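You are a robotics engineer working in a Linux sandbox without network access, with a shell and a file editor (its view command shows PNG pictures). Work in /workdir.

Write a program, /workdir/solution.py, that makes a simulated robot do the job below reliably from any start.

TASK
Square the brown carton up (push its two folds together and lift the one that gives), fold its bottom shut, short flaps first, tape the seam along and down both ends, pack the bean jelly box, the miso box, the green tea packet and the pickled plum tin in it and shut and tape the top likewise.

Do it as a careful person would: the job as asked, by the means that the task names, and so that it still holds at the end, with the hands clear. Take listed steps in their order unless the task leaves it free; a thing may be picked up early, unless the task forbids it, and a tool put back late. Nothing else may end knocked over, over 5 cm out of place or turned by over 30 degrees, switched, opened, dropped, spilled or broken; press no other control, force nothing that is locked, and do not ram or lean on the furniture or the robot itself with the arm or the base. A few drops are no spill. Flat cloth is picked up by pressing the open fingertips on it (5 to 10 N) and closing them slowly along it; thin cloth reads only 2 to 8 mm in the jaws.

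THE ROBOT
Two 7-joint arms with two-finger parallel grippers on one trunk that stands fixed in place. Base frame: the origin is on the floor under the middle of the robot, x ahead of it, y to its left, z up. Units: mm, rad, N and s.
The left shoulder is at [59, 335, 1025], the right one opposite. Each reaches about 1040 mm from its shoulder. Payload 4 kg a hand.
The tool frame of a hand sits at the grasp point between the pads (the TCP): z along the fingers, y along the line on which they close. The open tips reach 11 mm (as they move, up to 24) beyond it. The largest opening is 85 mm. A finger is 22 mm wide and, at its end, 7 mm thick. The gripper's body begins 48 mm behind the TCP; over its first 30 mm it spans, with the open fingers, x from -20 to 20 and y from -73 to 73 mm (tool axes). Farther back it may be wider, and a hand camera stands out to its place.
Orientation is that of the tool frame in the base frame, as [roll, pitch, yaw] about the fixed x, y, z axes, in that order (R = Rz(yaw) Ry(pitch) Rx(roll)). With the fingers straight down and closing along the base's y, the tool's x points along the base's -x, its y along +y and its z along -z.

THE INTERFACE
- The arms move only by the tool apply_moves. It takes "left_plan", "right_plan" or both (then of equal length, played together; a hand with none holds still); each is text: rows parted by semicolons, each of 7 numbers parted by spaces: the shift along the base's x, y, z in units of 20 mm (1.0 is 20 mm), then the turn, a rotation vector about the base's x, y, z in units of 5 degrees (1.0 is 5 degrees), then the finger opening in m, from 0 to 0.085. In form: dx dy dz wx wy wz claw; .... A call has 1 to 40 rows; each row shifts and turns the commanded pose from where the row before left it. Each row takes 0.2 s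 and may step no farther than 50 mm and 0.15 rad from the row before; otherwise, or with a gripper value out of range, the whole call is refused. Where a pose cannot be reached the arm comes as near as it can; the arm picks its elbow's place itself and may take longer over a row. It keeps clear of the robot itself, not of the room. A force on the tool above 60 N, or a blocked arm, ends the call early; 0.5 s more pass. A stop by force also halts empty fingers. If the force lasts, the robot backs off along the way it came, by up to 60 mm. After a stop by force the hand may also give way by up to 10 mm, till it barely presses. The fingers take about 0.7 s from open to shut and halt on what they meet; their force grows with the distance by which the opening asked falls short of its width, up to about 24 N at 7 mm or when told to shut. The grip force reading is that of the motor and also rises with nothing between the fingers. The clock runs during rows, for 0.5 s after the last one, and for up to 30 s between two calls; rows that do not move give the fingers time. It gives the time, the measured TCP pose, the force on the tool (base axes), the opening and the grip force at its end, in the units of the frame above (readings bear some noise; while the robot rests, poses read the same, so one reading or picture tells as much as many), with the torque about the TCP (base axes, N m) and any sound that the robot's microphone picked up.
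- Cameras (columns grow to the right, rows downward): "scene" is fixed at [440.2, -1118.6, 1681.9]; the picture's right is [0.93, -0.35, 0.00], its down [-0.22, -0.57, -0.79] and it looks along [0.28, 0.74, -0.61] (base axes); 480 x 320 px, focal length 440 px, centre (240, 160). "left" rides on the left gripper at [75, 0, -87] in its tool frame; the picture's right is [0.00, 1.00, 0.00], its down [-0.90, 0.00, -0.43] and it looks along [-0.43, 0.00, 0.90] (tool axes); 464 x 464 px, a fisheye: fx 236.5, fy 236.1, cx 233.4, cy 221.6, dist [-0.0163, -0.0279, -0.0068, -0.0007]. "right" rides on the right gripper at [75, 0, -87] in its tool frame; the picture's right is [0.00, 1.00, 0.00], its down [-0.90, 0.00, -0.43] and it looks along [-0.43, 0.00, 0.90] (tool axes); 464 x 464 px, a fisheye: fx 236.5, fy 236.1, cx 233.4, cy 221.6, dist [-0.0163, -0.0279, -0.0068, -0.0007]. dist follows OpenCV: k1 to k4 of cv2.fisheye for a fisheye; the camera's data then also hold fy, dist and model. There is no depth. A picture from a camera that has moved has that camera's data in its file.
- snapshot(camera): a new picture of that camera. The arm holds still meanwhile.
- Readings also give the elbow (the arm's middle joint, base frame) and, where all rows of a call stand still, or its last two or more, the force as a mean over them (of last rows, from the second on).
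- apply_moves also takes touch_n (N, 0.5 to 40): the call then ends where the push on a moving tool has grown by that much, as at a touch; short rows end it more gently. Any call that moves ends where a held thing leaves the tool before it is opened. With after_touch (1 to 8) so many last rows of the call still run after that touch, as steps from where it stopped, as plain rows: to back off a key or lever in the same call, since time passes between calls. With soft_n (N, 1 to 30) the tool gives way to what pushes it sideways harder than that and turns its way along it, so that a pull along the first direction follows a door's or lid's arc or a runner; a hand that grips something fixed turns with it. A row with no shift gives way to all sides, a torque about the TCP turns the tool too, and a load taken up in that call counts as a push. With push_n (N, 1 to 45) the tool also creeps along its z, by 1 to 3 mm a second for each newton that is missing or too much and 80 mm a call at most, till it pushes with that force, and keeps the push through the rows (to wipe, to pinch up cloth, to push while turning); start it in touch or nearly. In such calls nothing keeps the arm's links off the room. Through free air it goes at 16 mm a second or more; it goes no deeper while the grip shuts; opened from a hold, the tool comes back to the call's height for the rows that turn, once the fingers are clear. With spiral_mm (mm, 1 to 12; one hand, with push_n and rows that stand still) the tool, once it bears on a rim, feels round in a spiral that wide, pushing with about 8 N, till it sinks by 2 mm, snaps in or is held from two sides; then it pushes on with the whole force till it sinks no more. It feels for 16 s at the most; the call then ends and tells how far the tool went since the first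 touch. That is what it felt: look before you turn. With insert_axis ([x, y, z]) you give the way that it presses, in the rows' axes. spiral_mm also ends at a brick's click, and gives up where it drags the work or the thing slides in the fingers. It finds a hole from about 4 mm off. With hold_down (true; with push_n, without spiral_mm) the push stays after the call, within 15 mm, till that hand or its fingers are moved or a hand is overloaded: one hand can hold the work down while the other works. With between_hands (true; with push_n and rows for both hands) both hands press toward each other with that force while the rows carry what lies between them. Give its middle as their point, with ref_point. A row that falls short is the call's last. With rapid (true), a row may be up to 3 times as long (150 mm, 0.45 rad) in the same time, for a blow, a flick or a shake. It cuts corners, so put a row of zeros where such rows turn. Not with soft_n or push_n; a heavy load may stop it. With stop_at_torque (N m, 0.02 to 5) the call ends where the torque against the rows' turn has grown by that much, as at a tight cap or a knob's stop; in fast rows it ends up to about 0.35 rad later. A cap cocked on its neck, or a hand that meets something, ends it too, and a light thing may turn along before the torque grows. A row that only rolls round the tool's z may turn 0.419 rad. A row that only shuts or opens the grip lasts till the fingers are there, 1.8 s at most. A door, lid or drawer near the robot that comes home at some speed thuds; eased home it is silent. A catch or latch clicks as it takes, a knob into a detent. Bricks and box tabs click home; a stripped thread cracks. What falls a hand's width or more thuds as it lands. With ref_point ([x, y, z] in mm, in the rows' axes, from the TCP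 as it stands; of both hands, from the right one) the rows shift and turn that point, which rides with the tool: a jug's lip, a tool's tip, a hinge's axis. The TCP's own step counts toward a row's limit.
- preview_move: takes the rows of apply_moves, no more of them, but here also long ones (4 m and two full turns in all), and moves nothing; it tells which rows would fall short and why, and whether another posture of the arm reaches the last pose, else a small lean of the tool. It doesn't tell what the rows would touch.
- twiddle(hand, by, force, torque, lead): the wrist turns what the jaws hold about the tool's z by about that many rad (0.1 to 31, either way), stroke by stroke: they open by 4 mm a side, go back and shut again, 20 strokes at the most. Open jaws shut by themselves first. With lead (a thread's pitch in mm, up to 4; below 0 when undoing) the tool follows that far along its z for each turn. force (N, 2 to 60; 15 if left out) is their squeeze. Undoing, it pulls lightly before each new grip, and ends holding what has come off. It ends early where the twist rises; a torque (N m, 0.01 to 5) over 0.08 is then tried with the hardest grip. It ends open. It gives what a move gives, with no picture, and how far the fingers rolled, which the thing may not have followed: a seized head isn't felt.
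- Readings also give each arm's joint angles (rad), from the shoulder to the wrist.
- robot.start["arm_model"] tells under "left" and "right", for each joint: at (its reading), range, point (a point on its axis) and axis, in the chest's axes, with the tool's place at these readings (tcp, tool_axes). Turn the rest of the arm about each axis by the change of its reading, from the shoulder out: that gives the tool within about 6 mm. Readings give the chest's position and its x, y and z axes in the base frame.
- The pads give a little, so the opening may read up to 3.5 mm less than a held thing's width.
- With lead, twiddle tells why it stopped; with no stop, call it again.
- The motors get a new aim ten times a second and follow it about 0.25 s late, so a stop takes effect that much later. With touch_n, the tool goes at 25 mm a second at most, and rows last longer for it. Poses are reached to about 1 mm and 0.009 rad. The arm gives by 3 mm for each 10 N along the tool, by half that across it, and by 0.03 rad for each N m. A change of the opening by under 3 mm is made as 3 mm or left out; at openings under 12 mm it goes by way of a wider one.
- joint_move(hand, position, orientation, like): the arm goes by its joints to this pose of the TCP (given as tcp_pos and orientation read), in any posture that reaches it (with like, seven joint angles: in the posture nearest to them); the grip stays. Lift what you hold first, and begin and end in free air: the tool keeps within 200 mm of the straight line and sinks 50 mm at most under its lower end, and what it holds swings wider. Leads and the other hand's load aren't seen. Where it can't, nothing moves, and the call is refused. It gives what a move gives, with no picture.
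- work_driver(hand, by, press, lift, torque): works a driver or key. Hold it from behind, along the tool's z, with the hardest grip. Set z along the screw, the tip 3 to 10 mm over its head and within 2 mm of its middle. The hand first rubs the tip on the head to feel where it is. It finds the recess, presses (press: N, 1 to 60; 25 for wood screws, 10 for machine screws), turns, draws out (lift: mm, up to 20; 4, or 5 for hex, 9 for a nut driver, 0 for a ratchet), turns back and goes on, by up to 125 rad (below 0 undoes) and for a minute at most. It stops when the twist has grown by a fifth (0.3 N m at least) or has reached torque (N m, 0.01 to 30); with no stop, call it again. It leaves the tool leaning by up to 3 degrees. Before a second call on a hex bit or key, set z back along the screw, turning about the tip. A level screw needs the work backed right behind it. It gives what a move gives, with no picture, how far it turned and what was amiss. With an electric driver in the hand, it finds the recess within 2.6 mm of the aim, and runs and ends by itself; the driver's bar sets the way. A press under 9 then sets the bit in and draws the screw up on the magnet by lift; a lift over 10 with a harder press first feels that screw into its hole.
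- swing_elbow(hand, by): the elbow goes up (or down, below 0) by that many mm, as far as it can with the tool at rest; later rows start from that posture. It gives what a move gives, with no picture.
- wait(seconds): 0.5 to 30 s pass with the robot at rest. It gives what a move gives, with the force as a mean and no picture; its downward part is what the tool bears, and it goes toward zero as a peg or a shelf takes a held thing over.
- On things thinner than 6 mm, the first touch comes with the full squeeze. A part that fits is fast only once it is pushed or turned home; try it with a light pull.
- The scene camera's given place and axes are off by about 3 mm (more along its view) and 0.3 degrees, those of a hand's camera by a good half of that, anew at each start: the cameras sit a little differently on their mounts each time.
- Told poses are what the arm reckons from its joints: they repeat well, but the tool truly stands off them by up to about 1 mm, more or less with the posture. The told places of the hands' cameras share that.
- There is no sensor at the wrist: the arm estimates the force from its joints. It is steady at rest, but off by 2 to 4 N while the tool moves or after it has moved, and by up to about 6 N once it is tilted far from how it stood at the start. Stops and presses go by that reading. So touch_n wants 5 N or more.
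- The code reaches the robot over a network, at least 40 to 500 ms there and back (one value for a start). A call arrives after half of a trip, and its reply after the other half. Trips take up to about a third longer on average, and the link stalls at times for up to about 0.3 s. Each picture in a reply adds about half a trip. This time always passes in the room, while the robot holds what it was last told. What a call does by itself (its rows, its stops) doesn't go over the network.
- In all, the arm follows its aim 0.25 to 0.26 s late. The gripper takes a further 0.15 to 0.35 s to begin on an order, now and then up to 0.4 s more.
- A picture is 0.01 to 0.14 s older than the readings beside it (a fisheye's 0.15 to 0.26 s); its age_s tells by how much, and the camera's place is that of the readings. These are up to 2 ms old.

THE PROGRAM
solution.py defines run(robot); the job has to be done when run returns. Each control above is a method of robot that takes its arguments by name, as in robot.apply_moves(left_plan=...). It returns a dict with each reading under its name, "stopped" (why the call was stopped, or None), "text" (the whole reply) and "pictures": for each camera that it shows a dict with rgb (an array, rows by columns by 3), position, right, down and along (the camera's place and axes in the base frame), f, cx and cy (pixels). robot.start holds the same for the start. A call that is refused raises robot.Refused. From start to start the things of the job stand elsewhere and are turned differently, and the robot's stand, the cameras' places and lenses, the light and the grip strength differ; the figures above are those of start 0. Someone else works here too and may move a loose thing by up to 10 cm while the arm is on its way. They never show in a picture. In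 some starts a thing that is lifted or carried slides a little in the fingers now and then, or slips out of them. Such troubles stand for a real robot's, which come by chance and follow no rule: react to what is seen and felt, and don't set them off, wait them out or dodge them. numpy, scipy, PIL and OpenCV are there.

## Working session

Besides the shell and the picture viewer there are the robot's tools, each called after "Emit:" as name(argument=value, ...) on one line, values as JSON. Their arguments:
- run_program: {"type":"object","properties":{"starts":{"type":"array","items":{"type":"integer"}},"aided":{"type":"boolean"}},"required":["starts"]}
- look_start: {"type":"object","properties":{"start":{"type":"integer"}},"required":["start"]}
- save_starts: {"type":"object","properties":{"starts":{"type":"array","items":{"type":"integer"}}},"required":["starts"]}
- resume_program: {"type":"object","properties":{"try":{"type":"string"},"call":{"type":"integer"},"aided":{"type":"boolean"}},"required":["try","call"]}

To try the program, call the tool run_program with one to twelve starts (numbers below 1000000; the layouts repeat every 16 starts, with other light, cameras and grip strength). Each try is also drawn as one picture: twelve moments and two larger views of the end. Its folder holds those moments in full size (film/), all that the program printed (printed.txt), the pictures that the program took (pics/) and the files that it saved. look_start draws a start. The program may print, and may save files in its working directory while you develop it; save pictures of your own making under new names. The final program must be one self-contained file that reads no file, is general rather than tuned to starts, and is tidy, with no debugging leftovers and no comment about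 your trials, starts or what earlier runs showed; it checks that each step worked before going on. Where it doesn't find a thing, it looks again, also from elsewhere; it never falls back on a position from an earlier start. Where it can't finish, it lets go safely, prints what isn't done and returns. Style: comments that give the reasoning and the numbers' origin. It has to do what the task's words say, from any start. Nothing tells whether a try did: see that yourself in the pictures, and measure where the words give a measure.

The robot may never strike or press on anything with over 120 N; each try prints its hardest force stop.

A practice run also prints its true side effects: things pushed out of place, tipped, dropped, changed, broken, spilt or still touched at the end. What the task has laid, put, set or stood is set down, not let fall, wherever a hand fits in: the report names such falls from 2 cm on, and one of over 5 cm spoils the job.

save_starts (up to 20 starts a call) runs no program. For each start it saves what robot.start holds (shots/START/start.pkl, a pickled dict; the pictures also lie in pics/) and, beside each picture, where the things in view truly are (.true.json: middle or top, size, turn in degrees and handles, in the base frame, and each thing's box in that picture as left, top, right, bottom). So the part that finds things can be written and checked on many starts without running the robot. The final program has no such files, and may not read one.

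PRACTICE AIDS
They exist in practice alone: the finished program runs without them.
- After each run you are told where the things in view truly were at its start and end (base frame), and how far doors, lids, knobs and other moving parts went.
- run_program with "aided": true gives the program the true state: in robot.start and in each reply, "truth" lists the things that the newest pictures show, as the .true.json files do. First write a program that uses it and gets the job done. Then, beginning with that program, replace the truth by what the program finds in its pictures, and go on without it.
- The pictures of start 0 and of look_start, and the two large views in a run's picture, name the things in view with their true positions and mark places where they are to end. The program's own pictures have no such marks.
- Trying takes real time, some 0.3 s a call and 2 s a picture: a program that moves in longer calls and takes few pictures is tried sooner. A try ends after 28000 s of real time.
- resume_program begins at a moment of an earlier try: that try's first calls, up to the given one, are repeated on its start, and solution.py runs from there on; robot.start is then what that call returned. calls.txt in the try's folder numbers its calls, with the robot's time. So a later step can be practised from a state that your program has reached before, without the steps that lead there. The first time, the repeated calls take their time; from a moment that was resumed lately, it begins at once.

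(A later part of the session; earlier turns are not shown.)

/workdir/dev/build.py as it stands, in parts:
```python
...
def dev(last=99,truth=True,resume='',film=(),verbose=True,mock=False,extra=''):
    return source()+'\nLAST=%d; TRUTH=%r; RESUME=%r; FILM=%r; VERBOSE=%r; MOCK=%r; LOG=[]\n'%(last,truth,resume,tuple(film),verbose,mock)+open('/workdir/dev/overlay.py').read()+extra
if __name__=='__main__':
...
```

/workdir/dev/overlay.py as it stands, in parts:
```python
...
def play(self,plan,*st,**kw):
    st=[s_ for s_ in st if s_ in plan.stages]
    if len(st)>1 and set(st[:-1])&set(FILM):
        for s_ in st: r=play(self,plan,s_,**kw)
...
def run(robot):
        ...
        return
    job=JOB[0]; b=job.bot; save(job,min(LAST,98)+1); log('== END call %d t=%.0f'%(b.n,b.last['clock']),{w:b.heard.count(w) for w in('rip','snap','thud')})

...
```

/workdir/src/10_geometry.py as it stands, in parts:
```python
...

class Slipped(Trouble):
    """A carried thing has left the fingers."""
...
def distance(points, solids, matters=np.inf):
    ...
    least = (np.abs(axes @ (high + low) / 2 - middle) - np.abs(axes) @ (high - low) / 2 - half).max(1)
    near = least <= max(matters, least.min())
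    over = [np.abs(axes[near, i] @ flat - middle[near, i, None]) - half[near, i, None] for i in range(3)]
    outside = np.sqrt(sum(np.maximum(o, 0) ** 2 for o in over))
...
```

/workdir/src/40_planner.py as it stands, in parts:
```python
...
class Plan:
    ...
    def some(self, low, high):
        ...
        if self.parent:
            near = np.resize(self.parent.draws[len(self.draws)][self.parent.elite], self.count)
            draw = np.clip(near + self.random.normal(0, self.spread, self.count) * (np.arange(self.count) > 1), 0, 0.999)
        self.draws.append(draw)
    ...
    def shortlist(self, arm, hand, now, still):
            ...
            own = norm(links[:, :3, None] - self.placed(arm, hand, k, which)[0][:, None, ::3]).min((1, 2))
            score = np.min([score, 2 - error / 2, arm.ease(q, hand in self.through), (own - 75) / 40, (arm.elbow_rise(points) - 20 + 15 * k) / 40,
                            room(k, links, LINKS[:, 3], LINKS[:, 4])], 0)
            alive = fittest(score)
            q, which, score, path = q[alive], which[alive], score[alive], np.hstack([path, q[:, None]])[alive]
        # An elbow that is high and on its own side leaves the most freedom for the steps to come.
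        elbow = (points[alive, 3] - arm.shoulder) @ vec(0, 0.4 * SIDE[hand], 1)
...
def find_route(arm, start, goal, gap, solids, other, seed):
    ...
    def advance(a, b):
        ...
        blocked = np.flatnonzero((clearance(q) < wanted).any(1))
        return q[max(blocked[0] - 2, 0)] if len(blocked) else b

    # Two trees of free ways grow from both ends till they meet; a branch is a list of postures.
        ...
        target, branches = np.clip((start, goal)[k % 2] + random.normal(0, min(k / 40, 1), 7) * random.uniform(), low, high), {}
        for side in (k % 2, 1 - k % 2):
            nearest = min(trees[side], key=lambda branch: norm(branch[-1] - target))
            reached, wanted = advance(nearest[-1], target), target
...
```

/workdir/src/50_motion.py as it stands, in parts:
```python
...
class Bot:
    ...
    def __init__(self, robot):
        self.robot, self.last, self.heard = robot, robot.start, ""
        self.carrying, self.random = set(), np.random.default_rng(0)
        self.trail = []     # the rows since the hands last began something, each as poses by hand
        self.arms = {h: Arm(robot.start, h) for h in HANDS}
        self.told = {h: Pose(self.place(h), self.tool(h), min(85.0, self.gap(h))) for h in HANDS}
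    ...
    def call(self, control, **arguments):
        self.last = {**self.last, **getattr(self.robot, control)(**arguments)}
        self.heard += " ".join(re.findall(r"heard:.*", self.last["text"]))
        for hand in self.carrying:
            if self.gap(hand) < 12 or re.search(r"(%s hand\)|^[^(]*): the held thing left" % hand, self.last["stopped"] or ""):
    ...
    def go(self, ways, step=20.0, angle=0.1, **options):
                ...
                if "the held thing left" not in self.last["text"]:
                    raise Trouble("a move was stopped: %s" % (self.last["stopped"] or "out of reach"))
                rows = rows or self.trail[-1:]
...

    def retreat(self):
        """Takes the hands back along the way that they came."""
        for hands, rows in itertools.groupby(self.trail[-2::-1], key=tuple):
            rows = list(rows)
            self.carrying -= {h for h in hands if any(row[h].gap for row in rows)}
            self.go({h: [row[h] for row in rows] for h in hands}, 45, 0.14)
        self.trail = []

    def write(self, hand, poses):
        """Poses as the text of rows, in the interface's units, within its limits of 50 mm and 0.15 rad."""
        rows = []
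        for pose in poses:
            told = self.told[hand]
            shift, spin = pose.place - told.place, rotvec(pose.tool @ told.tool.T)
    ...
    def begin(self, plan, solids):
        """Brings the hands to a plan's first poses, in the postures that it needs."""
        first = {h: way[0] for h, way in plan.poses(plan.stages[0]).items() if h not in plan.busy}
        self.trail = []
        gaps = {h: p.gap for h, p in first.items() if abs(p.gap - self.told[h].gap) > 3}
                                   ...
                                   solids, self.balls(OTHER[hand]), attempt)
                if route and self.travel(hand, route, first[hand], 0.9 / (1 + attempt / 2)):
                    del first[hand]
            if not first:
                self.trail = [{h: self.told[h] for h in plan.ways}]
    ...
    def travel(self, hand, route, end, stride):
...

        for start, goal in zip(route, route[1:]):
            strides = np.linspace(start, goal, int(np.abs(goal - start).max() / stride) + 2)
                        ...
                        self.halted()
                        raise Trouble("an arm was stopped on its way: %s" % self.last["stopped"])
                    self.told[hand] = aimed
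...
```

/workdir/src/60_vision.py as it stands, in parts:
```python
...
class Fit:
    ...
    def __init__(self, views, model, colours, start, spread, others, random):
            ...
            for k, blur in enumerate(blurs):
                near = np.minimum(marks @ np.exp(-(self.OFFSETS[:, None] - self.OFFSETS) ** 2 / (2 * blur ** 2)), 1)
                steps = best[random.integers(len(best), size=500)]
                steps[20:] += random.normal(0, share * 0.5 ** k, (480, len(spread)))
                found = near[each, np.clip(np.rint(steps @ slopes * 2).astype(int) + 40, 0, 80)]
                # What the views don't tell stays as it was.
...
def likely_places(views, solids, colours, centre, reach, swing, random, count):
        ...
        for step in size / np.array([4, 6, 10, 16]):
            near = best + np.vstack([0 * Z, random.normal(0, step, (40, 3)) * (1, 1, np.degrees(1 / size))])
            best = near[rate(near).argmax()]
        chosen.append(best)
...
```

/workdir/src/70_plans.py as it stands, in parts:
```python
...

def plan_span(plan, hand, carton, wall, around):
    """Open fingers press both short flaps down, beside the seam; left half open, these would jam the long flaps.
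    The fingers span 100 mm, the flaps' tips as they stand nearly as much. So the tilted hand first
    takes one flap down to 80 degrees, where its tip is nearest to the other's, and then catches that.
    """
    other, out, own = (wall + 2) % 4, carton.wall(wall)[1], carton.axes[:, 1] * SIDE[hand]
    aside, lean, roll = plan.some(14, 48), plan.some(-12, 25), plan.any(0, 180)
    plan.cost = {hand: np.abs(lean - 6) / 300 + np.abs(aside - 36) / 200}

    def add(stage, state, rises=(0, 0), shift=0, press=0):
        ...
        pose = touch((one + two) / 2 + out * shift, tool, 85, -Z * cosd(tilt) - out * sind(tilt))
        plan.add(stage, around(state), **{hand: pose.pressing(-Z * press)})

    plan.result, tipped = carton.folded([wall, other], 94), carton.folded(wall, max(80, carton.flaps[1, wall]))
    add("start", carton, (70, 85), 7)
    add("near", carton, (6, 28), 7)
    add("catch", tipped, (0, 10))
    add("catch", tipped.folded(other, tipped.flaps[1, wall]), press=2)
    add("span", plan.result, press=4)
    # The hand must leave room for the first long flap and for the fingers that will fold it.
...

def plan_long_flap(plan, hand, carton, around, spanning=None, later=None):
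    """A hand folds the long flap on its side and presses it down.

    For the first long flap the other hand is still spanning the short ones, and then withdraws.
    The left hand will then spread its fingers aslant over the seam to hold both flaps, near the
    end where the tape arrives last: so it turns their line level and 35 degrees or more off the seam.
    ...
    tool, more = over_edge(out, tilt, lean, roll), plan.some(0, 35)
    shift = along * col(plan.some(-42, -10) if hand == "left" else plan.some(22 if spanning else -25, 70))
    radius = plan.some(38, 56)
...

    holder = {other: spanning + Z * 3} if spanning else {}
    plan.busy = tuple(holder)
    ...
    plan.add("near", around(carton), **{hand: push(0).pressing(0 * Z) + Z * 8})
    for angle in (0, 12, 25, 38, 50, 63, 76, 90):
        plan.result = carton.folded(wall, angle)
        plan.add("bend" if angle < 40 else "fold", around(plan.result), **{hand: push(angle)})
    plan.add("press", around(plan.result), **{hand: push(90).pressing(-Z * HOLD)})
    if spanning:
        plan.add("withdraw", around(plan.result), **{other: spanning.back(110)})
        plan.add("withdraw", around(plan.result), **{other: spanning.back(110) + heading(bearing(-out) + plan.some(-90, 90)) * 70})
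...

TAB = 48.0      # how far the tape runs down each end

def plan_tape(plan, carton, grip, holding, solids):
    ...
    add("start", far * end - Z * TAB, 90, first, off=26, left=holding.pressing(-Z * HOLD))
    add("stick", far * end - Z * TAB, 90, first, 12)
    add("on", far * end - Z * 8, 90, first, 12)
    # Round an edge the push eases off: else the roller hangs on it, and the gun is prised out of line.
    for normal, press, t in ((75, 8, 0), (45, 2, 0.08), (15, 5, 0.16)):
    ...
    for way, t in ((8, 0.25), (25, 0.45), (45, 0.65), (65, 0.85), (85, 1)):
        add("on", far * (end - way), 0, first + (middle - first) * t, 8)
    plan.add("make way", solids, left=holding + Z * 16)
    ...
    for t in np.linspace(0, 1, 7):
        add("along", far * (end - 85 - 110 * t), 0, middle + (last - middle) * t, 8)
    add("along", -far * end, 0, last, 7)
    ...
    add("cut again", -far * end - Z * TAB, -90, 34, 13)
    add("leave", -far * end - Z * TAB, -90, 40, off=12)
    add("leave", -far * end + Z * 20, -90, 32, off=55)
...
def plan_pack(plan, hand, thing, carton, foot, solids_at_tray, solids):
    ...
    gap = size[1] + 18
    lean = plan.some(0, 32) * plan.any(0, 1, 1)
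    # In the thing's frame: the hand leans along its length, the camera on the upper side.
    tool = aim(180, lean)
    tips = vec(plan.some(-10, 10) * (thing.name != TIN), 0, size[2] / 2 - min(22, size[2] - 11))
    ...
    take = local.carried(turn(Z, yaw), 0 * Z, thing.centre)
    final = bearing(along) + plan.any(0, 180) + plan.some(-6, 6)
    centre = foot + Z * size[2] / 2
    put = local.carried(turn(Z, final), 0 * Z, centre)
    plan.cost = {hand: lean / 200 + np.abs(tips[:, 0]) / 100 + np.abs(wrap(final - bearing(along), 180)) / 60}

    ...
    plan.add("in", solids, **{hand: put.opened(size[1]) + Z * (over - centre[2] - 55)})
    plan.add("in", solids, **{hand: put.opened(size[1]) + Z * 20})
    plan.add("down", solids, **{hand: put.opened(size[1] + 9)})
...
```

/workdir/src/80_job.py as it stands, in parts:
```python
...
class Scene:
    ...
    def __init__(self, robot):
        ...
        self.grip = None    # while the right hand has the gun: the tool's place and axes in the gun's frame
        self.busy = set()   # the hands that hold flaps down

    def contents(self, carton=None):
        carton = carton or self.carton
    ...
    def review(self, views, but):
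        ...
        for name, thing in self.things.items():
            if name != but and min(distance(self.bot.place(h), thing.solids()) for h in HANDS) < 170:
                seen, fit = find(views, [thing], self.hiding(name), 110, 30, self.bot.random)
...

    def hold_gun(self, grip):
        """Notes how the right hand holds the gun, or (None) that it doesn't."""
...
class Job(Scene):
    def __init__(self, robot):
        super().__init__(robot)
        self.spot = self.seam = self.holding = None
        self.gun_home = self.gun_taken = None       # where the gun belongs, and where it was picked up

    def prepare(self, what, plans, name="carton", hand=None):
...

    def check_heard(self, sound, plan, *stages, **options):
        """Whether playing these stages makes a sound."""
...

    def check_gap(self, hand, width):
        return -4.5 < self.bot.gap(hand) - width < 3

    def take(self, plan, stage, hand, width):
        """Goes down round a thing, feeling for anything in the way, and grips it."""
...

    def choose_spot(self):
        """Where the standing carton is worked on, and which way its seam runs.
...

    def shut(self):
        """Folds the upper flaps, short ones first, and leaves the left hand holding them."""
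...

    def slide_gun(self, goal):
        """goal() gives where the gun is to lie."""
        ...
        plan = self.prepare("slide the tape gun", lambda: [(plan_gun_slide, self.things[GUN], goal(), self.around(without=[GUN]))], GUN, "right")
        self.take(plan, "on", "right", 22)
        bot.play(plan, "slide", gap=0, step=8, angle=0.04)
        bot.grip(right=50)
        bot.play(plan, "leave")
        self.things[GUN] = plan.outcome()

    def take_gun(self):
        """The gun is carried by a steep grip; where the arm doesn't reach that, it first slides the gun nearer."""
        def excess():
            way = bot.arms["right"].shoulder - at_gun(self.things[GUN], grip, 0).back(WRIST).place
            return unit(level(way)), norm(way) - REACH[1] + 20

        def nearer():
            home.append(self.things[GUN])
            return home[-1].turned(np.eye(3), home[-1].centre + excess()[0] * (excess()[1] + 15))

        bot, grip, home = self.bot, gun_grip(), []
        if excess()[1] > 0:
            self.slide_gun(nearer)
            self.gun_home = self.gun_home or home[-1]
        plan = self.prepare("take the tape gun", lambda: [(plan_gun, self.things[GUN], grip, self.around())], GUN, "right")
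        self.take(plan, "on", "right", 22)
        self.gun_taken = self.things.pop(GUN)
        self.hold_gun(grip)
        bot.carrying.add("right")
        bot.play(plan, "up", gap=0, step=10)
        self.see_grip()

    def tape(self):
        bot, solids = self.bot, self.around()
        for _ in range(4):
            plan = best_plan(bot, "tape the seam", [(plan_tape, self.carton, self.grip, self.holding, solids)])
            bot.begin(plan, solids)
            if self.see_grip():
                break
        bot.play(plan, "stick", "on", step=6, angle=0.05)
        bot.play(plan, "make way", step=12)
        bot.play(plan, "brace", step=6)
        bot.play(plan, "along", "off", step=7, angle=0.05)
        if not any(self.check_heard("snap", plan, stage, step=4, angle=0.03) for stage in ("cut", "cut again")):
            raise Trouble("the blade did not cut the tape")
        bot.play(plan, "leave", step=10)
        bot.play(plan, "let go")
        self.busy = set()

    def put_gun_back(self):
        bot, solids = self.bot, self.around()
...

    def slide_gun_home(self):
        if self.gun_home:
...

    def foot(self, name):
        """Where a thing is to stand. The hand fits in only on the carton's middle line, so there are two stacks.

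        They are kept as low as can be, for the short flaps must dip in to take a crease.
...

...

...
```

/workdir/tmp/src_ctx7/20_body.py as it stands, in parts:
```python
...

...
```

View /workdir/runs/048_start9/film.png

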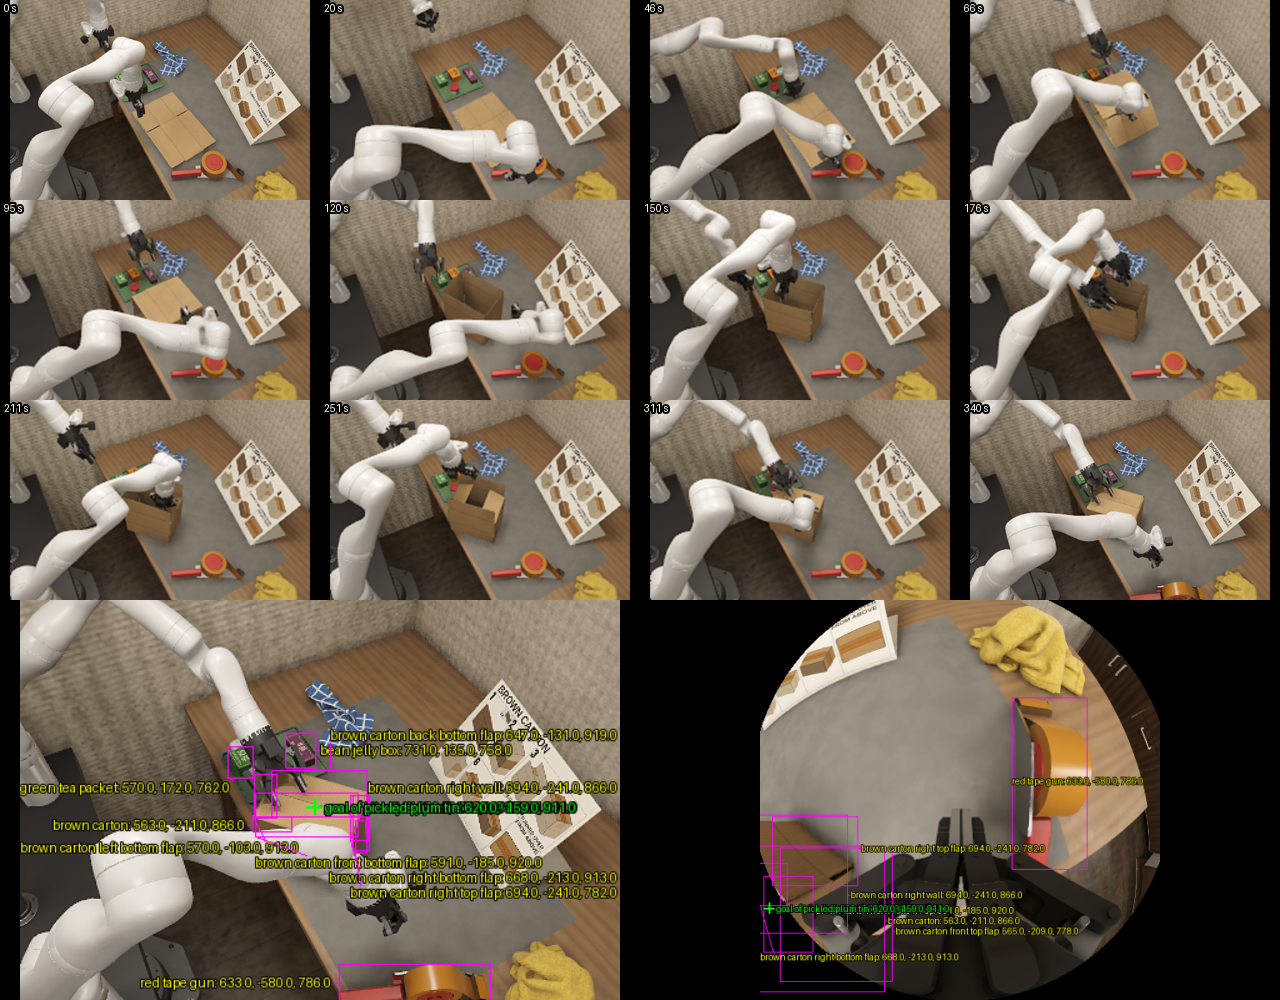

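```bash
cd /workdir && cp -r src tmp/src_ctx9 && cat > tmp/e1.py <<'EOF'
import sys; sys.path.insert(0,'dev')
from sub import *
# --- exceptions
sub('10','''class Slipped(Trouble):''','''class Stopped(Trouble):
    """The robot ended a move early."""


class Slipped(Trouble):''')
sub('10','''    near = least <= max(matters, least.min())
    over = [np.abs(axes[near, i] @ flat - middle[near, i, None]) - half[near, i, None] for i in range(3)]''',
'''    close = least <= max(matters, least.min())
    over = [np.abs(axes[close, i] @ flat - middle[close, i, None]) - half[close, i, None] for i in range(3)]''')
sub('20','''REACH = (245.0, 728.0)      # from the shoulder to the wrist's centre, at the elbow's two limits
''','''REACH = (245.0, 728.0)      # from the shoulder to the wrist's centre, at the elbow's two limits
BENT = 0.42                 # joint_move goes past a straight wrist, but stops at none that is bent by much less (rad)
''')
# --- planner
sub('40','''            near = np.resize(self.parent.draws[len(self.draws)][self.parent.elite], self.count)
            draw = np.clip(near +''','''            bred = np.resize(self.parent.draws[len(self.draws)][self.parent.elite], self.count)
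            draw = np.clip(bred +''')
sub('40','''            score = np.min([score, 2 - error / 2, arm.ease(q, hand in self.through), (own - 75) / 40, (arm.elbow_rise(points) - 20 + 15 * k) / 40,
                            room(k, links, LINKS[:, 3], LINKS[:, 4])], 0)
''','''            score = np.min([score, 2 - error / 2, arm.ease(q, hand in self.through), (own - 75) / 40,
                            room(k, links, LINKS[:, 3], LINKS[:, 4])], 0)
            if not k and hand not in self.busy:     # what joint_move has to get to
                score = np.min([score, (arm.elbow_rise(points) - 20) / 40, 0.7 + 4 * (np.abs(q[:, 5]) - BENT)], 0)
''')
sub('40','''        return q[max(blocked[0] - 2, 0)] if len(blocked) else b
''','''        return [a, *(p for p in q[:max(blocked[0] - 1, 0)] if abs(p[5]) >= BENT)][-1] if len(blocked) else b
''')
sub('40','''        for side in (k % 2, 1 - k % 2):
''','''        target[5] = np.copysign(max(abs(target[5]), BENT), target[5])
        for side in (k % 2, 1 - k % 2):
''')
# --- motion
sub('50','''robot, robot.start, ""''','''robot, robot.start, []''')
sub('50','''        self.heard += " ".join(re.findall(r"heard:.*", self.last["text"]))
''','''        self.heard += re.findall(r"rip|snap", " ".join(re.findall(r"heard:.*", self.last["text"])))    # the tape's sounds
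''')
sub('50','''raise Trouble("a move was stopped''','''raise Stopped("a move was stopped''')
sub('50','''raise Trouble("an arm was stopped''','''raise Stopped("an arm was stopped''')
span('50','    def retreat(self):','    def write(','''    def retreat(self):
        """Takes the hands back along the way that they came; if that is blocked by now, back along their fingers."""
        trail, self.trail = self.trail[-2::-1], []
        for hands, rows in itertools.groupby(trail, key=tuple):
            rows = list(rows)
            self.carrying -= {h for h in hands if any(row[h].gap for row in rows)}
            if self.go({h: [row[h] for row in rows] for h in hands}, 45, 0.14, touch_n=25):
                for hand in {h for row in trail for h in row if self.told[h].place[2] < TABLE + 350}:
                    self.go({hand: [self.told[hand].back(80) + Z * 40]}, touch_n=25)
                break
        self.trail = []

''')
span('50','        for start, goal in zip(route, route[1:]):',None,'''        for q, goal in zip(route, route[1:]):
            stops = [p for p in np.linspace(q, goal, 30)[1:-1] if abs(p[5]) >= BENT] + [goal]
            while stops:
                count = max(1, sum(np.abs(p - q).max() < stride for p in stops))
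                before, q, stops = q, stops[count - 1], stops[count:]
                aimed = pose(q).opened(self.told[hand].gap)
                try:
                    self.call("joint_move", hand=hand, position=aimed.place.tolist(), like=q.tolist(),
                              orientation=Rotation.from_matrix(aimed.tool).as_euler("xyz").tolist())
                    if self.last["stopped"]:
                        self.halted()
                        raise Stopped("an arm was stopped on its way: %s" % self.last["stopped"])
                    self.told[hand] = aimed
                except self.robot.Refused:
                    # Rows can do what joint_move won't; if they fall short, there is another route from there.
                    with contextlib.suppress(Stopped):
                        self.go({hand: [pose(p).opened(aimed.gap) for p in np.linspace(before, q, 7)[1:]]}, 35, 0.12)
                if np.abs(self.joints(hand) - q).max() > 0.35 or norm(self.told[hand].place - aimed.place) > 1:
                    return False
        return True
''')
sub('50','''        self.trail = []
        gaps =''','''        gaps =''')
sub('50','''                if route and self.travel(hand, route, first[hand], 0.9 / (1 + attempt / 2)):
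                    del first[hand]
''','''                if route and self.travel(hand, route, first[hand], 1 / (1 + attempt / 2)):
                    del first[hand]
                self.trail = []
''')
sub('50','''        first = {h: way[0] for h, way in plan.poses(plan.stages[0]).items() if h not in plan.busy}
''','''        first, self.trail = {h: way[0] for h, way in plan.poses(plan.stages[0]).items() if h not in plan.busy}, []
''')
sub('60','''                near = np.minimum(marks''','''                blurred = np.minimum(marks''')
sub('60','''found = near[each''','''found = blurred[each''')
sub('60','''            near = best + np.vstack([0 * Z, random.normal(0, step, (40, 3)) * (1, 1, np.degrees(1 / size))])
            best = near[rate(near).argmax()]''','''            tries = best + np.vstack([0 * Z, random.normal(0, step, (40, 3)) * (1, 1, np.degrees(1 / size))])
            best = tries[rate(tries).argmax()]''')
# --- plans: span and first long flap together
sub('70','def plan_span(plan, hand, carton, wall, around):','def plan_span(plan, hand, carton, wall, around, waiting):')
sub('70','''    takes one flap down to 80 degrees, where its tip is nearest to the other's, and then catches that.
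''','''    takes the wall's flap down to 80 degrees, where its tip is nearest to the other's, and then catches that.
    The other hand is in the pose waiting meanwhile.
''')
sub('70','''    plan.cost = {hand: np.abs(lean - 6) / 300 + np.abs(aside - 36) / 200}''','''    plan.cost[hand] = np.abs(lean - 6) / 300 + np.abs(aside - 36) / 200''')
sub('70','''        plan.add(stage, around(state), **{hand: pose.pressing(-Z * press)})

    plan.result, tipped = carton.folded([wall, other], 94), carton.folded(wall, max(80, carton.flaps[1, wall]))
    add("start", carton, (70, 85), 7)
    add("near", carton, (6, 28), 7)''','''        plan.add(stage, around(state), **{hand: pose.pressing(-Z * press), OTHER[hand]: waiting})

    tipped = carton.folded(wall, max(80, carton.flaps[1, wall]))
    add("start", carton, (70, 85), 7)
    add("over", carton, (6, 28), 7)''')
span('70','    add("span", plan.result, press=4)','HOLD = ','''    add("span", carton.folded([wall, other], SPANNED), press=4)


SPANNED = 94.0  # the angle to which the short flaps are pressed
''')
sub('70','def plan_long_flap(plan, hand, carton, around, spanning=None, later=None):','def plan_long_flap(plan, hand, carton, around, short=None, later=None):')
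sub('70','''    For the first long flap the other hand is still spanning the short ones, and then withdraws.
''','''    For the first long flap the other hand spans the short ones, beginning with the wall short, and then withdraws.
''')
sub('70','22 if spanning else -25','22 if short else -25')
span('70','    holder = {other: spanning + Z * 3} if spanning else {}','    for angle in (0, 12, 25, 38','''    begin = push(max(carton.flaps[1, wall] - 4, 0)).pressing(0 * Z)
    if short:
        plan_span(plan, other, carton, short, around, begin + Z * 35 + out * 45)
        carton, spanning = carton.folded([1, 3], SPANNED), plan.ways[other][-1].pressing(0 * Z)
    else:
        plan.add("start", around(carton), **{hand: begin + Z * 35 + out * 20})
    plan.add("near", around(carton), **{hand: begin + Z * 8})
''')
sub('70','''    for angle in (0, 12, 25, 38, 50, 63, 76, 90):
        plan.result = carton.folded(wall, angle)
        plan.add("bend" if angle < 40 else "fold", around(plan.result), **{hand: push(angle)})''',
'''    for angle in (0, 12, 25, 38, 50, 63, 76, 90):
        plan.result = carton.folded(wall, angle)
        if angle > carton.flaps[1, wall] - 8:
            plan.add("fold", around(plan.result), **{hand: push(angle)})''')
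sub('70','''    if spanning:
        plan.add("withdraw"''','''    if short:
        plan.add("withdraw"''')
# --- tape
sub('70','TAB = 48.0      # how far the tape runs down each end','TAB = 46.0      # how far the tape runs down each end: nearly half its height')
sub('70','first + (middle - first) * t, 8)','first + (middle - first) * t, 10)')
span('70','        add("along", far * (end - 85 - 110 * t)','    add("leave", -far * end - Z * TAB','''        add("along", far * (end - 85 - 110 * t), 0, middle + (last - middle) * t, 10)
    add("along", -far * end, 0, last, 8)
    add("along", -far * end, -25, last, 3)
    add("along", -far * end, -60, last)
    add("along", -far * end - Z * 10, -90, last, off=0)     # below the short flap's crease, which forms a ledge
    for depth in (12, *np.linspace(12, TAB - 2, 8)):
        add("down", -far * end - Z * depth, -90, last, 12)
    add("cut", -far * end - Z * (TAB - 2), -90, 40, 11)
    add("cut again", -far * end - Z * (TAB - 2), -90, 33, 13)
''')
sub('70',', last, off=0)     #',', last)     #')
# --- pack
sub('70','''    lean = plan.some(0, 32) * plan.any(0, 1, 1)
    # In the thing's frame: the hand leans along its length, the camera on the upper side.
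''','''    lean = plan.some(-16, 32)
    # In the thing's frame: the hand leans along its length, farther if the camera is on the upper side.
''')
sub('70','plan.any(0, 180) + plan.some(-6, 6)','plan.any(0, 180) + plan.some(-4, 4)')
sub('70','{hand: lean / 200 + np.abs(tips','{hand: np.abs(lean) / 200 + np.abs(tips')
sub('70','put.opened(size[1]) + Z * 20})','put.opened(size[1]) + Z * 45})')
EOF
python3 tmp/e1.py && sed -n '/^def plan_long_flap/,/^def gun_grip/p' src/70_plans.py | sed -n 1,45p
```

```text
def plan_long_flap(plan, hand, carton, around, short=None, later=None):
    """A hand folds the long flap on its side and presses it down.

    For the first long flap the other hand spans the short ones, beginning with the wall short, and then withdraws.
    The left hand will then spread its fingers aslant over the seam to hold both flaps, near the
    end where the tape arrives last: so it turns their line level and 35 degrees or more off the seam.
    later is the other arm's balls by then, if it has no part in this plan.
    """
    wall, other = 1 + SIDE[hand], OTHER[hand]
    along, across, _ = carton.axes.T
    out = across * SIDE[hand]
    tilt, lean, roll = plan.some(8, 30), plan.some(-58, 58), plan.any(0, 90, 180, 270)
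    tool, more = over_edge(out, tilt, lean, roll), plan.some(0, 35)
    shift = along * col(plan.some(-42, -10) if hand == "left" else plan.some(22 if short else -25, 70))
    radius = plan.some(38, 56)
    plan.cost = {hand: (roll % 180 == 0) / 20 + more / 500 + (56 - radius) / 200}

    def push(angle):
        if angle <= 50:
            return on_edge(carton, wall, angle, shift, tilt, tool)
        # From here on the fingers slide down the face, away from the seam; the other hand keeps the carton in place.
        late = (angle - 50) / 40
        point, into = carton.folded(wall, angle).on_flap(wall, FLAP + (radius - FLAP) * late, shift)
        return touch(point, turn(np.cross(Z, out), more * late) @ tool, 0, into).pressing(into * 3)

    begin = push(max(carton.flaps[1, wall] - 4, 0)).pressing(0 * Z)
    if short:
        plan_span(plan, other, carton, short, around, begin + Z * 35 + out * 45)
        carton, spanning = carton.folded([1, 3], SPANNED), plan.ways[other][-1].pressing(0 * Z)
    else:
        plan.add("start", around(carton), **{hand: begin + Z * 35 + out * 20})
    plan.add("near", around(carton), **{hand: begin + Z * 8})
    for angle in (0, 12, 25, 38, 50, 63, 76, 90):
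        plan.result = carton.folded(wall, angle)
        if angle > carton.flaps[1, wall] - 8:
            plan.add("fold", around(plan.result), **{hand: push(angle)})
    plan.add("press", around(plan.result), **{hand: push(90).pressing(-Z * HOLD)})
    if short:
        plan.add("withdraw", around(plan.result), **{other: spanning.back(110)})
        plan.add("withdraw", around(plan.result), **{other: spanning.back(110) + heading(bearing(-out) + plan.some(-90, 90)) * 70})
    shut = around(carton.folded([0, 2], 90))
    if hand == "right":
        plan.other[len(plan.stages)] = later
        plan.add("wait", shut, right=push(90))
        plan.add("leave", shut, right=push(90) + Z * 20)
```

```bash
cd /workdir && cat > tmp/e2.py <<'EOF'
import sys; sys.path.insert(0,'dev')
from sub import *
sub('80','''        self.busy = set()   # the hands that hold flaps down
''','''        self.busy = set()   # the hands that hold flaps down
        self.taken = None   # the name of what has been picked up and not yet put down, and the hand
''')
sub('80','''        self.spot = self.seam = self.holding = None
        self.gun_home = self.gun_taken = None       # where the gun belongs, and where it was picked up
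''','''        self.spot = self.seam = None        # where the carton is worked on, and its seam's bearing
        self.folds, self.holding = {}, None     # each hand's plan for its long flap; the left hand's pose on both
        self.gun_home = self.gun_taken = None   # where the gun belongs, if it was slid nearer, and where it was picked up
''')
span('80','    def check_heard(','    def check_gap(','''    def check_heard(self, sound, since):
        """Whether the tape has made more than so many sounds, and this one last."""
        return self.bot.heard[since:][-1:] == [sound]

''')
span('80','    def take(self, plan','    def choose_spot','''    def take(self, plan, stage, name, hand, width):
        """Goes down round a thing, feeling for anything in the way, and grips it."""
        bot = self.bot
        if not bot.play(plan, stage, step=8, touch_n=9):
            bot.grip(**{hand: 0})
            self.taken = name, hand
            if self.check_gap(hand, width):
                return
        raise Trouble("the fingers did not get hold of the " + name)

''')
span('80','    def shut(self):','    def slide_gun(self','''    def fold_long(self, plan, hand):
        """Folding a long flap takes up to 15 N; far more means that it has met a short flap's edge."""
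        bot, self.folds[hand] = self.bot, plan
        bot.play(plan, "near", only=hand, step=10)
        if bot.play(plan, "fold", only=hand, step=6, angle=0.06, touch_n=32):
            raise Trouble("a long flap jammed")
        bot.play(plan, "press", only=hand, step=6)

    def fold_three(self):
        """Folds the short flaps, and one hand holds them down till the other one has folded a long flap onto them."""
        if self.busy:       # it has been tried before, and the flaps have sprung back since
            self.busy, self.carton = set(), self.carton.folded([1, 3], 0.6 * SPANNED)
            self.see_flaps([0, 1, 2, 3])
        self.crease()
        bot, (holder, helper) = self.bot, self.nearest(self.carton.centre)
        plan = self.prepare("fold a long flap", lambda: [(plan_long_flap, helper, self.carton, self.around, wall)
                                                         for wall in sorted((1, 3), key=self.deepest)])
        bot.play(plan, "over", only=holder)
        bot.play(plan, "catch", "span", only=holder, step=5, angle=0.05)
        self.carton, self.busy = self.carton.folded([1, 3], SPANNED), {holder}
        self.see_carton()
        plan.follow(plan.result, self.carton)
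        self.fold_long(plan, helper)
        bot.play(plan, "withdraw", only=holder)
        bot.play(plan, "turn", only=helper, step=6)
        self.carton, self.busy = plan.outcome(), {helper}

    def fold_last(self):
        """Folds the other long flap, and leaves the left hand holding them all."""
        bot, hand = self.bot, next(h for h in HANDS if h not in self.busy)
        later = bot.arms["left"].balls(self.folds["left"].joints["left"][-1], 62) if hand == "right" else bot.balls("right")
        plan = self.prepare("fold a long flap", lambda: [(plan_long_flap, hand, self.carton, self.around, None, later)])
        self.fold_long(plan, hand)
        bot.play(plan, "turn", step=6, angle=0.06)
        bot.play(self.folds["left"], "spread", "hold", only="left", step=5)
        bot.play(self.folds["right"], "leave", only="right")
        self.holding, self.busy = self.folds["left"].poses("spread")["left"][-1], {"left"}
        self.carton = self.carton.folded([0, 1, 2, 3], 90)
        self.see_carton()

''')
sub('80','''        self.take(plan, "on", "right", 22)
        bot.play(plan, "slide", gap=0, step=8, angle=0.04)
        bot.grip(right=50)
        bot.play(plan, "leave")
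        self.things[GUN] = plan.outcome()
''','''        self.take(plan, "on", GUN, "right", 22)
        bot.play(plan, "slide", gap=0, step=8, angle=0.04)
        bot.grip(right=50)
        bot.play(plan, "leave")
        self.things[GUN], self.taken = plan.outcome(), None
''')
span('80','    def take_gun(self):','    def slide_gun_home','''    def take_gun(self):
        """The gun is carried by a steep grip; where the arm doesn't reach that, it first slides the gun nearer."""
        def excess():
            way = bot.arms["right"].shoulder - at_gun(self.things[GUN], grip, 0).back(WRIST).place
            return unit(level(way)), norm(way) - REACH[1] + 20

        def nearer():
            home.append(self.things[GUN])
            return home[-1].turned(np.eye(3), home[-1].centre + excess()[0] * (excess()[1] + 15))

        bot, grip, home = self.bot, gun_grip(), []
        if excess()[1] > 0:
            self.slide_gun(nearer)
            if not self.gun_taken:      # else it has only fallen there
                self.gun_home = self.gun_home or home[-1]
        plan = self.prepare("take the tape gun", lambda: [(plan_gun, self.things[GUN], grip, self.around())], GUN, "right")
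        self.take(plan, "on", GUN, "right", 22)
        lying = self.things.pop(GUN)
        self.gun_taken = self.gun_taken or lying
        self.hold_gun(grip)
        bot.carrying.add("right")
        bot.play(plan, "up", gap=0, step=10)
        self.see_grip()

    def roll(self, plan, stage, into):
        """Rolls tape onto an end of the carton, and gives the shift into it that this took.

        The tape sticks only under a steady push. So the roller goes a little at a time, and its aim is
        corrected till the arm gives by 5 mm (6 N). Tape that sticks is heard coming off the roll.
        """
        bot, since, extra = self.bot, len(self.bot.heard), 0
        for give in (5, 8):
            for pose in plan.poses(stage)["right"]:
                bot.go({"right": [pose + into * extra]}, step=6)
                extra = np.clip(extra + give - (bot.told["right"].place - bot.place("right")) @ into, 0, give + 2)
            if self.check_heard("rip", since):
                return {"right": into * extra}
        raise Trouble("the tape did not stick to the carton's end")

    def tape(self):
        if not self.grip:
            self.take_gun()
        bot, solids, far = self.bot, self.around(), self.carton.axes[:, 0]
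        for _ in range(4):
            plan = best_plan(bot, "tape the seam", [(plan_tape, self.carton, self.grip, self.holding, solids)])
            bot.begin(plan, solids)
            if self.see_grip():
                break
        self.roll(plan, "up", -far)
        since = len(bot.heard)
        bot.play(plan, "on", step=6, angle=0.05)
        if not self.check_heard("rip", since):
            raise Trouble("the tape did not stick to the flaps")
        bot.play(plan, "make way", step=12)
        bot.play(plan, "brace", step=6)
        bot.play(plan, "along", step=7, angle=0.05)
        shift, since = self.roll(plan, "down", far), len(bot.heard)
        for stage in ("cut", "cut again", None):
            if self.check_heard("snap", since):
                break
            if not stage:
                raise Trouble("the blade did not cut the tape")
            bot.play(plan, stage, shift=shift, step=4, angle=0.03)
        bot.play(plan, "leave", step=10)
        bot.play(plan, "let go")
        self.busy, bot.trail = set(), []

    def put_gun_back(self):
        if not self.grip:
            self.take_gun()
        bot, solids = self.bot, self.around()
        self.see_grip()
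        self.stand_back("left")
        for _ in range(4):
            grip = self.grip
            self.hold_gun(None)     # the plan is to bring the gun to the table, not to keep it clear of it
            try:
                plan = best_plan(bot, "put the tape gun back", [(plan_gun, self.gun_taken, grip, solids, 0)])
            finally:
                self.hold_gun(grip)
            bot.begin(plan, solids)
            if self.see_grip():
                break
        lying = plan.poses("on")["right"][0]
        bot.go({"right": [lying + Z * 15]})
        bot.go({"right": [lying + Z * -2]}, step=3)
        bot.carrying.clear()
        self.hold_gun(None)
        self.things[GUN], self.gun_taken, self.taken = self.gun_taken, None, None
        bot.grip(right=50)
        bot.go({"right": [p.opened(50) for p in plan.poses("start", "hover")["right"][::-1]]})
        bot.trail = []
        self.see_thing(GUN, "right")

    def finish_seam(self):
        """Puts the gun back and looks whether the tape holds; without it the flaps would stand at 55 degrees."""
        if self.gun_taken:
            self.put_gun_back()
        self.carton = self.carton.folded([0, 2], 90)
        self.see_carton()
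        if self.see_flaps([0, 2]) < 70:
            raise Trouble("the tape does not hold the flaps")
        self.carton = self.carton.folded([0, 2], 90)

''')
span('80','    def foot(self, name):',None,'''    def foot(self, name):
        """Where a thing is to stand. The hand fits in only on the carton's middle line, so there is a stack toward each end.

        They are kept as low as can be, for the short flaps must dip in to take a crease. With 12 mm
        left to the end walls, the longest things stand 16 mm apart.
        """
        def stacked(ends):
            """With the rest put toward these ends: how high it all gets, and where this thing stands."""
            spans = [(*np.sort(c[:, 0])[[0, -1]], c[:, 2].max()) for t in self.packed.values() for c in [np.vstack(corners(t.solids()))]]
            for (length, _, height), end in zip(sizes, ends):
                along, floor = end * min(LONG / 2 - 12 - length / 2, 62), SUNK - HIGH / 2
                under = [span for span in spans if span[0] - 4 < along + length / 2 and along - length / 2 < span[1] + 4]
                if under:
                    low, high, floor = max(under, key=lambda span: span[2])
                    along = np.clip((low + high) / 2, -abs(along), abs(along))
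                spans.append((along - length / 2, along + length / 2, floor + height))
            low, high, top = spans[-len(sizes)]
            return round(max(span[2] for span in spans)), vec((low + high) / 2, 0, top - sizes[0][2])

        rest = [name] + [other for other in GOODS if other in self.things and other != name]
        sizes = [self.things[other].outline()[0] for other in rest]
        return self.carton.centre + self.carton.axes @ min(map(stacked, itertools.product((1, -1), repeat=len(rest))), key=lambda s: s[0])[1]

    def pack(self, name):
        if name in self.packed:
            return
        bot, (hand, other) = self.bot, self.nearest(self.things[name].centre)
        self.stand_back(other)
        self.see_carton()
        self.put_in_place()
        carton = self.carton
        plan = self.prepare("pack the " + name, lambda: [(plan_pack, hand, self.things[name], carton, self.foot(name),
                                                          self.around(without=[TRAY]), self.around(without=[name]))], name, hand)
        width = self.things[name].outline()[0][1]
        self.take(plan, "near", name, hand, width)
        bot.carrying.add(hand)
        bot.play(plan, "lift", gap=0, step=12)
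        plan.follow(carton, carton)
        bot.play(plan, "carry", gap=0, step=18)
        self.carton = self.search([carton], [self.view(h) for h in HANDS])[0]
        if not plan.follow(carton, self.carton) or bot.play(plan, "in", gap=0, step=10, touch_n=12):
            raise Trouble("the way into the carton was not free")
        # A touch that comes much too early is the other stack's edge: then the thing goes down nearer to its end wall.
        foot = (plan.outcome().centre - self.carton.centre) @ self.carton.axes
        shift, down = {hand: 0 * Z}, plan.poses("down")[hand][0]
        bot.go({hand: [down.opened(0) - 3 * Z]}, step=4, touch_n=7)
        if (bot.place(hand) - down.place)[2] > 15:
            shift[hand] = self.carton.axes[:, 0] * np.sign(foot[0]) * 8
            bot.go({hand: [bot.told[hand] + 8 * Z, bot.told[hand] + 8 * Z + shift[hand]]}, step=4)
            bot.go({hand: [down.opened(0) - 3 * Z + shift[hand]]}, step=4, touch_n=7)
        bot.carrying.clear()
        self.note_packed(plan.outcome().moved(np.append(shift[hand][:2], 0)))
        bot.grip(**{hand: width + 9})
        bot.trail = []
        bot.play(plan, "leave", shift=shift, step=15)

    def recover(self):
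        """After trouble the hands go back, and what they had picked up and no longer hold is looked for."""
        self.bot.retreat()
        if self.taken and not self.bot.carrying:
            self.hold_gun(None)
            self.find_fallen(*self.taken)

    def manage(self, name, step):
        """Tells whether a step got done. After trouble it is begun anew, from how things then stand."""
        for attempt in range(4):
            try:
                if attempt:
                    self.recover()
                step()
                self.bot.trail = []
                return True
            except (Trouble, self.bot.robot.Refused) as trouble:
                print("As I went to %s: %s." % (name, trouble))
        return False

    def give_up(self):
        """Puts down what is held and takes the hands off the carton."""
        def let_go(hand):
            self.bot.go({hand: [self.bot.told[hand].back(60) + Z * 60]}, touch_n=25)

        steps = [self.bot.retreat] + [lambda hand=hand: let_go(hand) for hand in self.busy]
        for step in steps + [lambda: self.grip and self.put_gun_back(), self.slide_gun_home]:
            with contextlib.suppress(Trouble, self.bot.robot.Refused):
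                step()

    def steps(self):
        def seal(end):
            return [("fold the %s's short flaps and a long one" % end, self.fold_three), ("fold its last flap", self.fold_last),
                    ("tape the " + end, self.tape), ("put the tape gun back and check the seam", self.finish_seam)]

        return ([("find the things", self.survey), ("choose where to work", self.choose_spot), ("square the carton", self.square),
                 ("stand the carton bottom up", lambda: self.stand(-1)), ("put it in place", self.put_in_place)]
                + seal("bottom")
                + [("turn the carton over", lambda: self.stand(-1)), ("put it in place", self.put_in_place)]
                + [("pack the " + name, lambda name=name: self.pack(name)) for name in GOODS]
                + seal("top") + [("slide the tape gun home", self.slide_gun_home)])
''')
sub('80','''    def hold_gun(self, grip):''','''    def note_packed(self, thing):
        axes = self.carton.axes
        self.packed[thing.name], self.taken = thing.turned(axes.T, (thing.centre - self.carton.centre) @ axes), None
        del self.things[thing.name]

    def find_fallen(self, name, hand):
        """What has slipped out of a hand may lie on any side: on the table, on the tray, or in the carton."""
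        carton, below = self.carton, self.bot.place(hand)
        sides = [np.eye(3), turn(X, 90), turn(X, -90) if name == GUN else turn(Y, 90), turn(X, 180)][:3 + (name in (GUN, TIN))]
        self.things.pop(name, None)
        if name != GUN and (np.abs((below - carton.centre) @ carton.axes)[:2] < (LONG / 2, WIDE / 2)).all():
            guesses = [Thing(name, below, side).resting(carton.centre[2] - HIGH / 2 + SUNK) for side in sides]
            self.things[name], fit = find([self.view(h) for h in HANDS], guesses, self.hiding(name), 80, 180, self.bot.random)
            return self.note_packed(self.things[name])
        with contextlib.suppress(NoWay):
            self.look_at(hand, level(below, TABLE))
        guesses = [Thing(name, below, side).resting(TABLE + TRAY_FLOOR / 2 * (name != GUN)) for side in sides]
        self.things[name] = self.search(guesses, [self.view(hand)], 200, 180)[0]

    def hold_gun(self, grip):''')
sub('70','''    add("stick", far * end - Z * TAB, 90, first, 12)
    add("on", far * end - Z * 8, 90, first, 12)
''','''    for depth in (TAB, *np.linspace(TAB, 8, 5)):
        add("up", far * end - Z * depth, 90, first, 12)
''')
sub('dev/overlay.py',"{w:b.heard.count(w) for w in('rip','snap','thud')}","{w:b.heard.count(w) for w in('rip','snap')}")
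EOF
python3 tmp/e2.py && python3 dev/build.py >/dev/null && time python3 dev/mock.py 0,3,10,13
```

```text
 0 spot [ 611. -116.  740.] -42.0  | FAILED 6 fold its last flap call 74 ValueError('max() iterable argument is empty') Traceback (most recent call last):
  File "sol", line 2508, in f
  File "sol", line 2061, in fold_last
  File "sol", line 2336, in play
ValueError: max() iterable argument is empty
 (18s)
 3 spot [ 366.7 -573.   740. ] -21.0 SLID | FAILED 6 fold its last flap call 76 ValueError('max() iterable argument is empty') Traceback (most recent call last):
  File "sol", line 2508, in f
  File "sol", line 2061, in fold_last
  File "sol", line 2336, in play
ValueError: max() iterable argument is empty
 (35s)
10 spot [607.2 221.9 740. ] -30.0 2:square=0.45 3:turn=0.46 | FAILED 5 fold the bottom's short flaps and a long one call 51 ValueError('max() iterable argument is empty') Traceback (most recent call last):
  File "sol", line 2508, in f
  File "sol", line 2052, in fold_three
  File "sol", line 2336, in play
ValueError: max() iterable argument is empty
 (66s)
13 spot [627.5 200.3 740. ] -30.0 2:square=0.43 | FAILED 5 fold the bottom's short flaps and a long one call 50 ValueError('max() iterable argument is empty') Traceback (most recent call last):
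  File "sol", line 2508, in f
  File "sol", line 2052, in fold_three
  File "sol", line 2336, in play
ValueError: max() iterable argument is empty
 (84s)
real	2m0.552s
user	3m20.464s
sys	0m0.893s
```

```bash
cd /workdir && cat > tmp/e3.py <<'EOF'
import sys; sys.path.insert(0,'dev')
from sub import *
sub('dev/overlay.py',"    if len(st)>1 and set(st[:-1])","    if not st: return False\n    if len(st)>1 and set(st[:-1])")
sub('80','''        self.carton = self.search([carton], [self.view(h) for h in HANDS])[0]
''','''        self.see_carton()
''')
sub('80','''if name != but and min(distance''','''if name not in (but, *(self.taken or ())) and min(distance''')
EOF
python3 tmp/e3.py && time python3 dev/mock.py 0,3,10,13,5,8
```

```text
 0 spot [ 611. -116.  740.] -42.0  | == END call 273 t=785 {'rip': 0, 'snap': 0} (55s)
 3 spot [ 366.7 -573.   740. ] -21.0 SLID | == END call 269 t=769 {'rip': 0, 'snap': 0} (73s)
10 spot [607.2 221.9 740. ] -30.0 2:square=0.45 3:turn=0.46 SLID SLID | == END call 271 t=774 {'rip': 0, 'snap': 0} (108s)
13 spot [627.5 200.3 740. ] -30.0 2:square=0.43 SLID SLID | == END call 263 t=747 {'rip': 0, 'snap': 0} (113s)
 5 spot [ 605.2 -130.   740. ] -45.0 12:pack=0.64 SLID | == END call 278 t=798 {'rip': 0, 'snap': 0} (106s)
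 8 spot [ 348.8 -515.9  740. ] -12.0 SLID SLID | == END call 279 t=803 {'rip': 0, 'snap': 0} (148s)
real	5m34.517s
user	9m41.841s
sys	0m1.728s
```

```bash
cd /workdir && python3 dev/build.py --extra tmp/x_look.py
```

```text
(no output)
```

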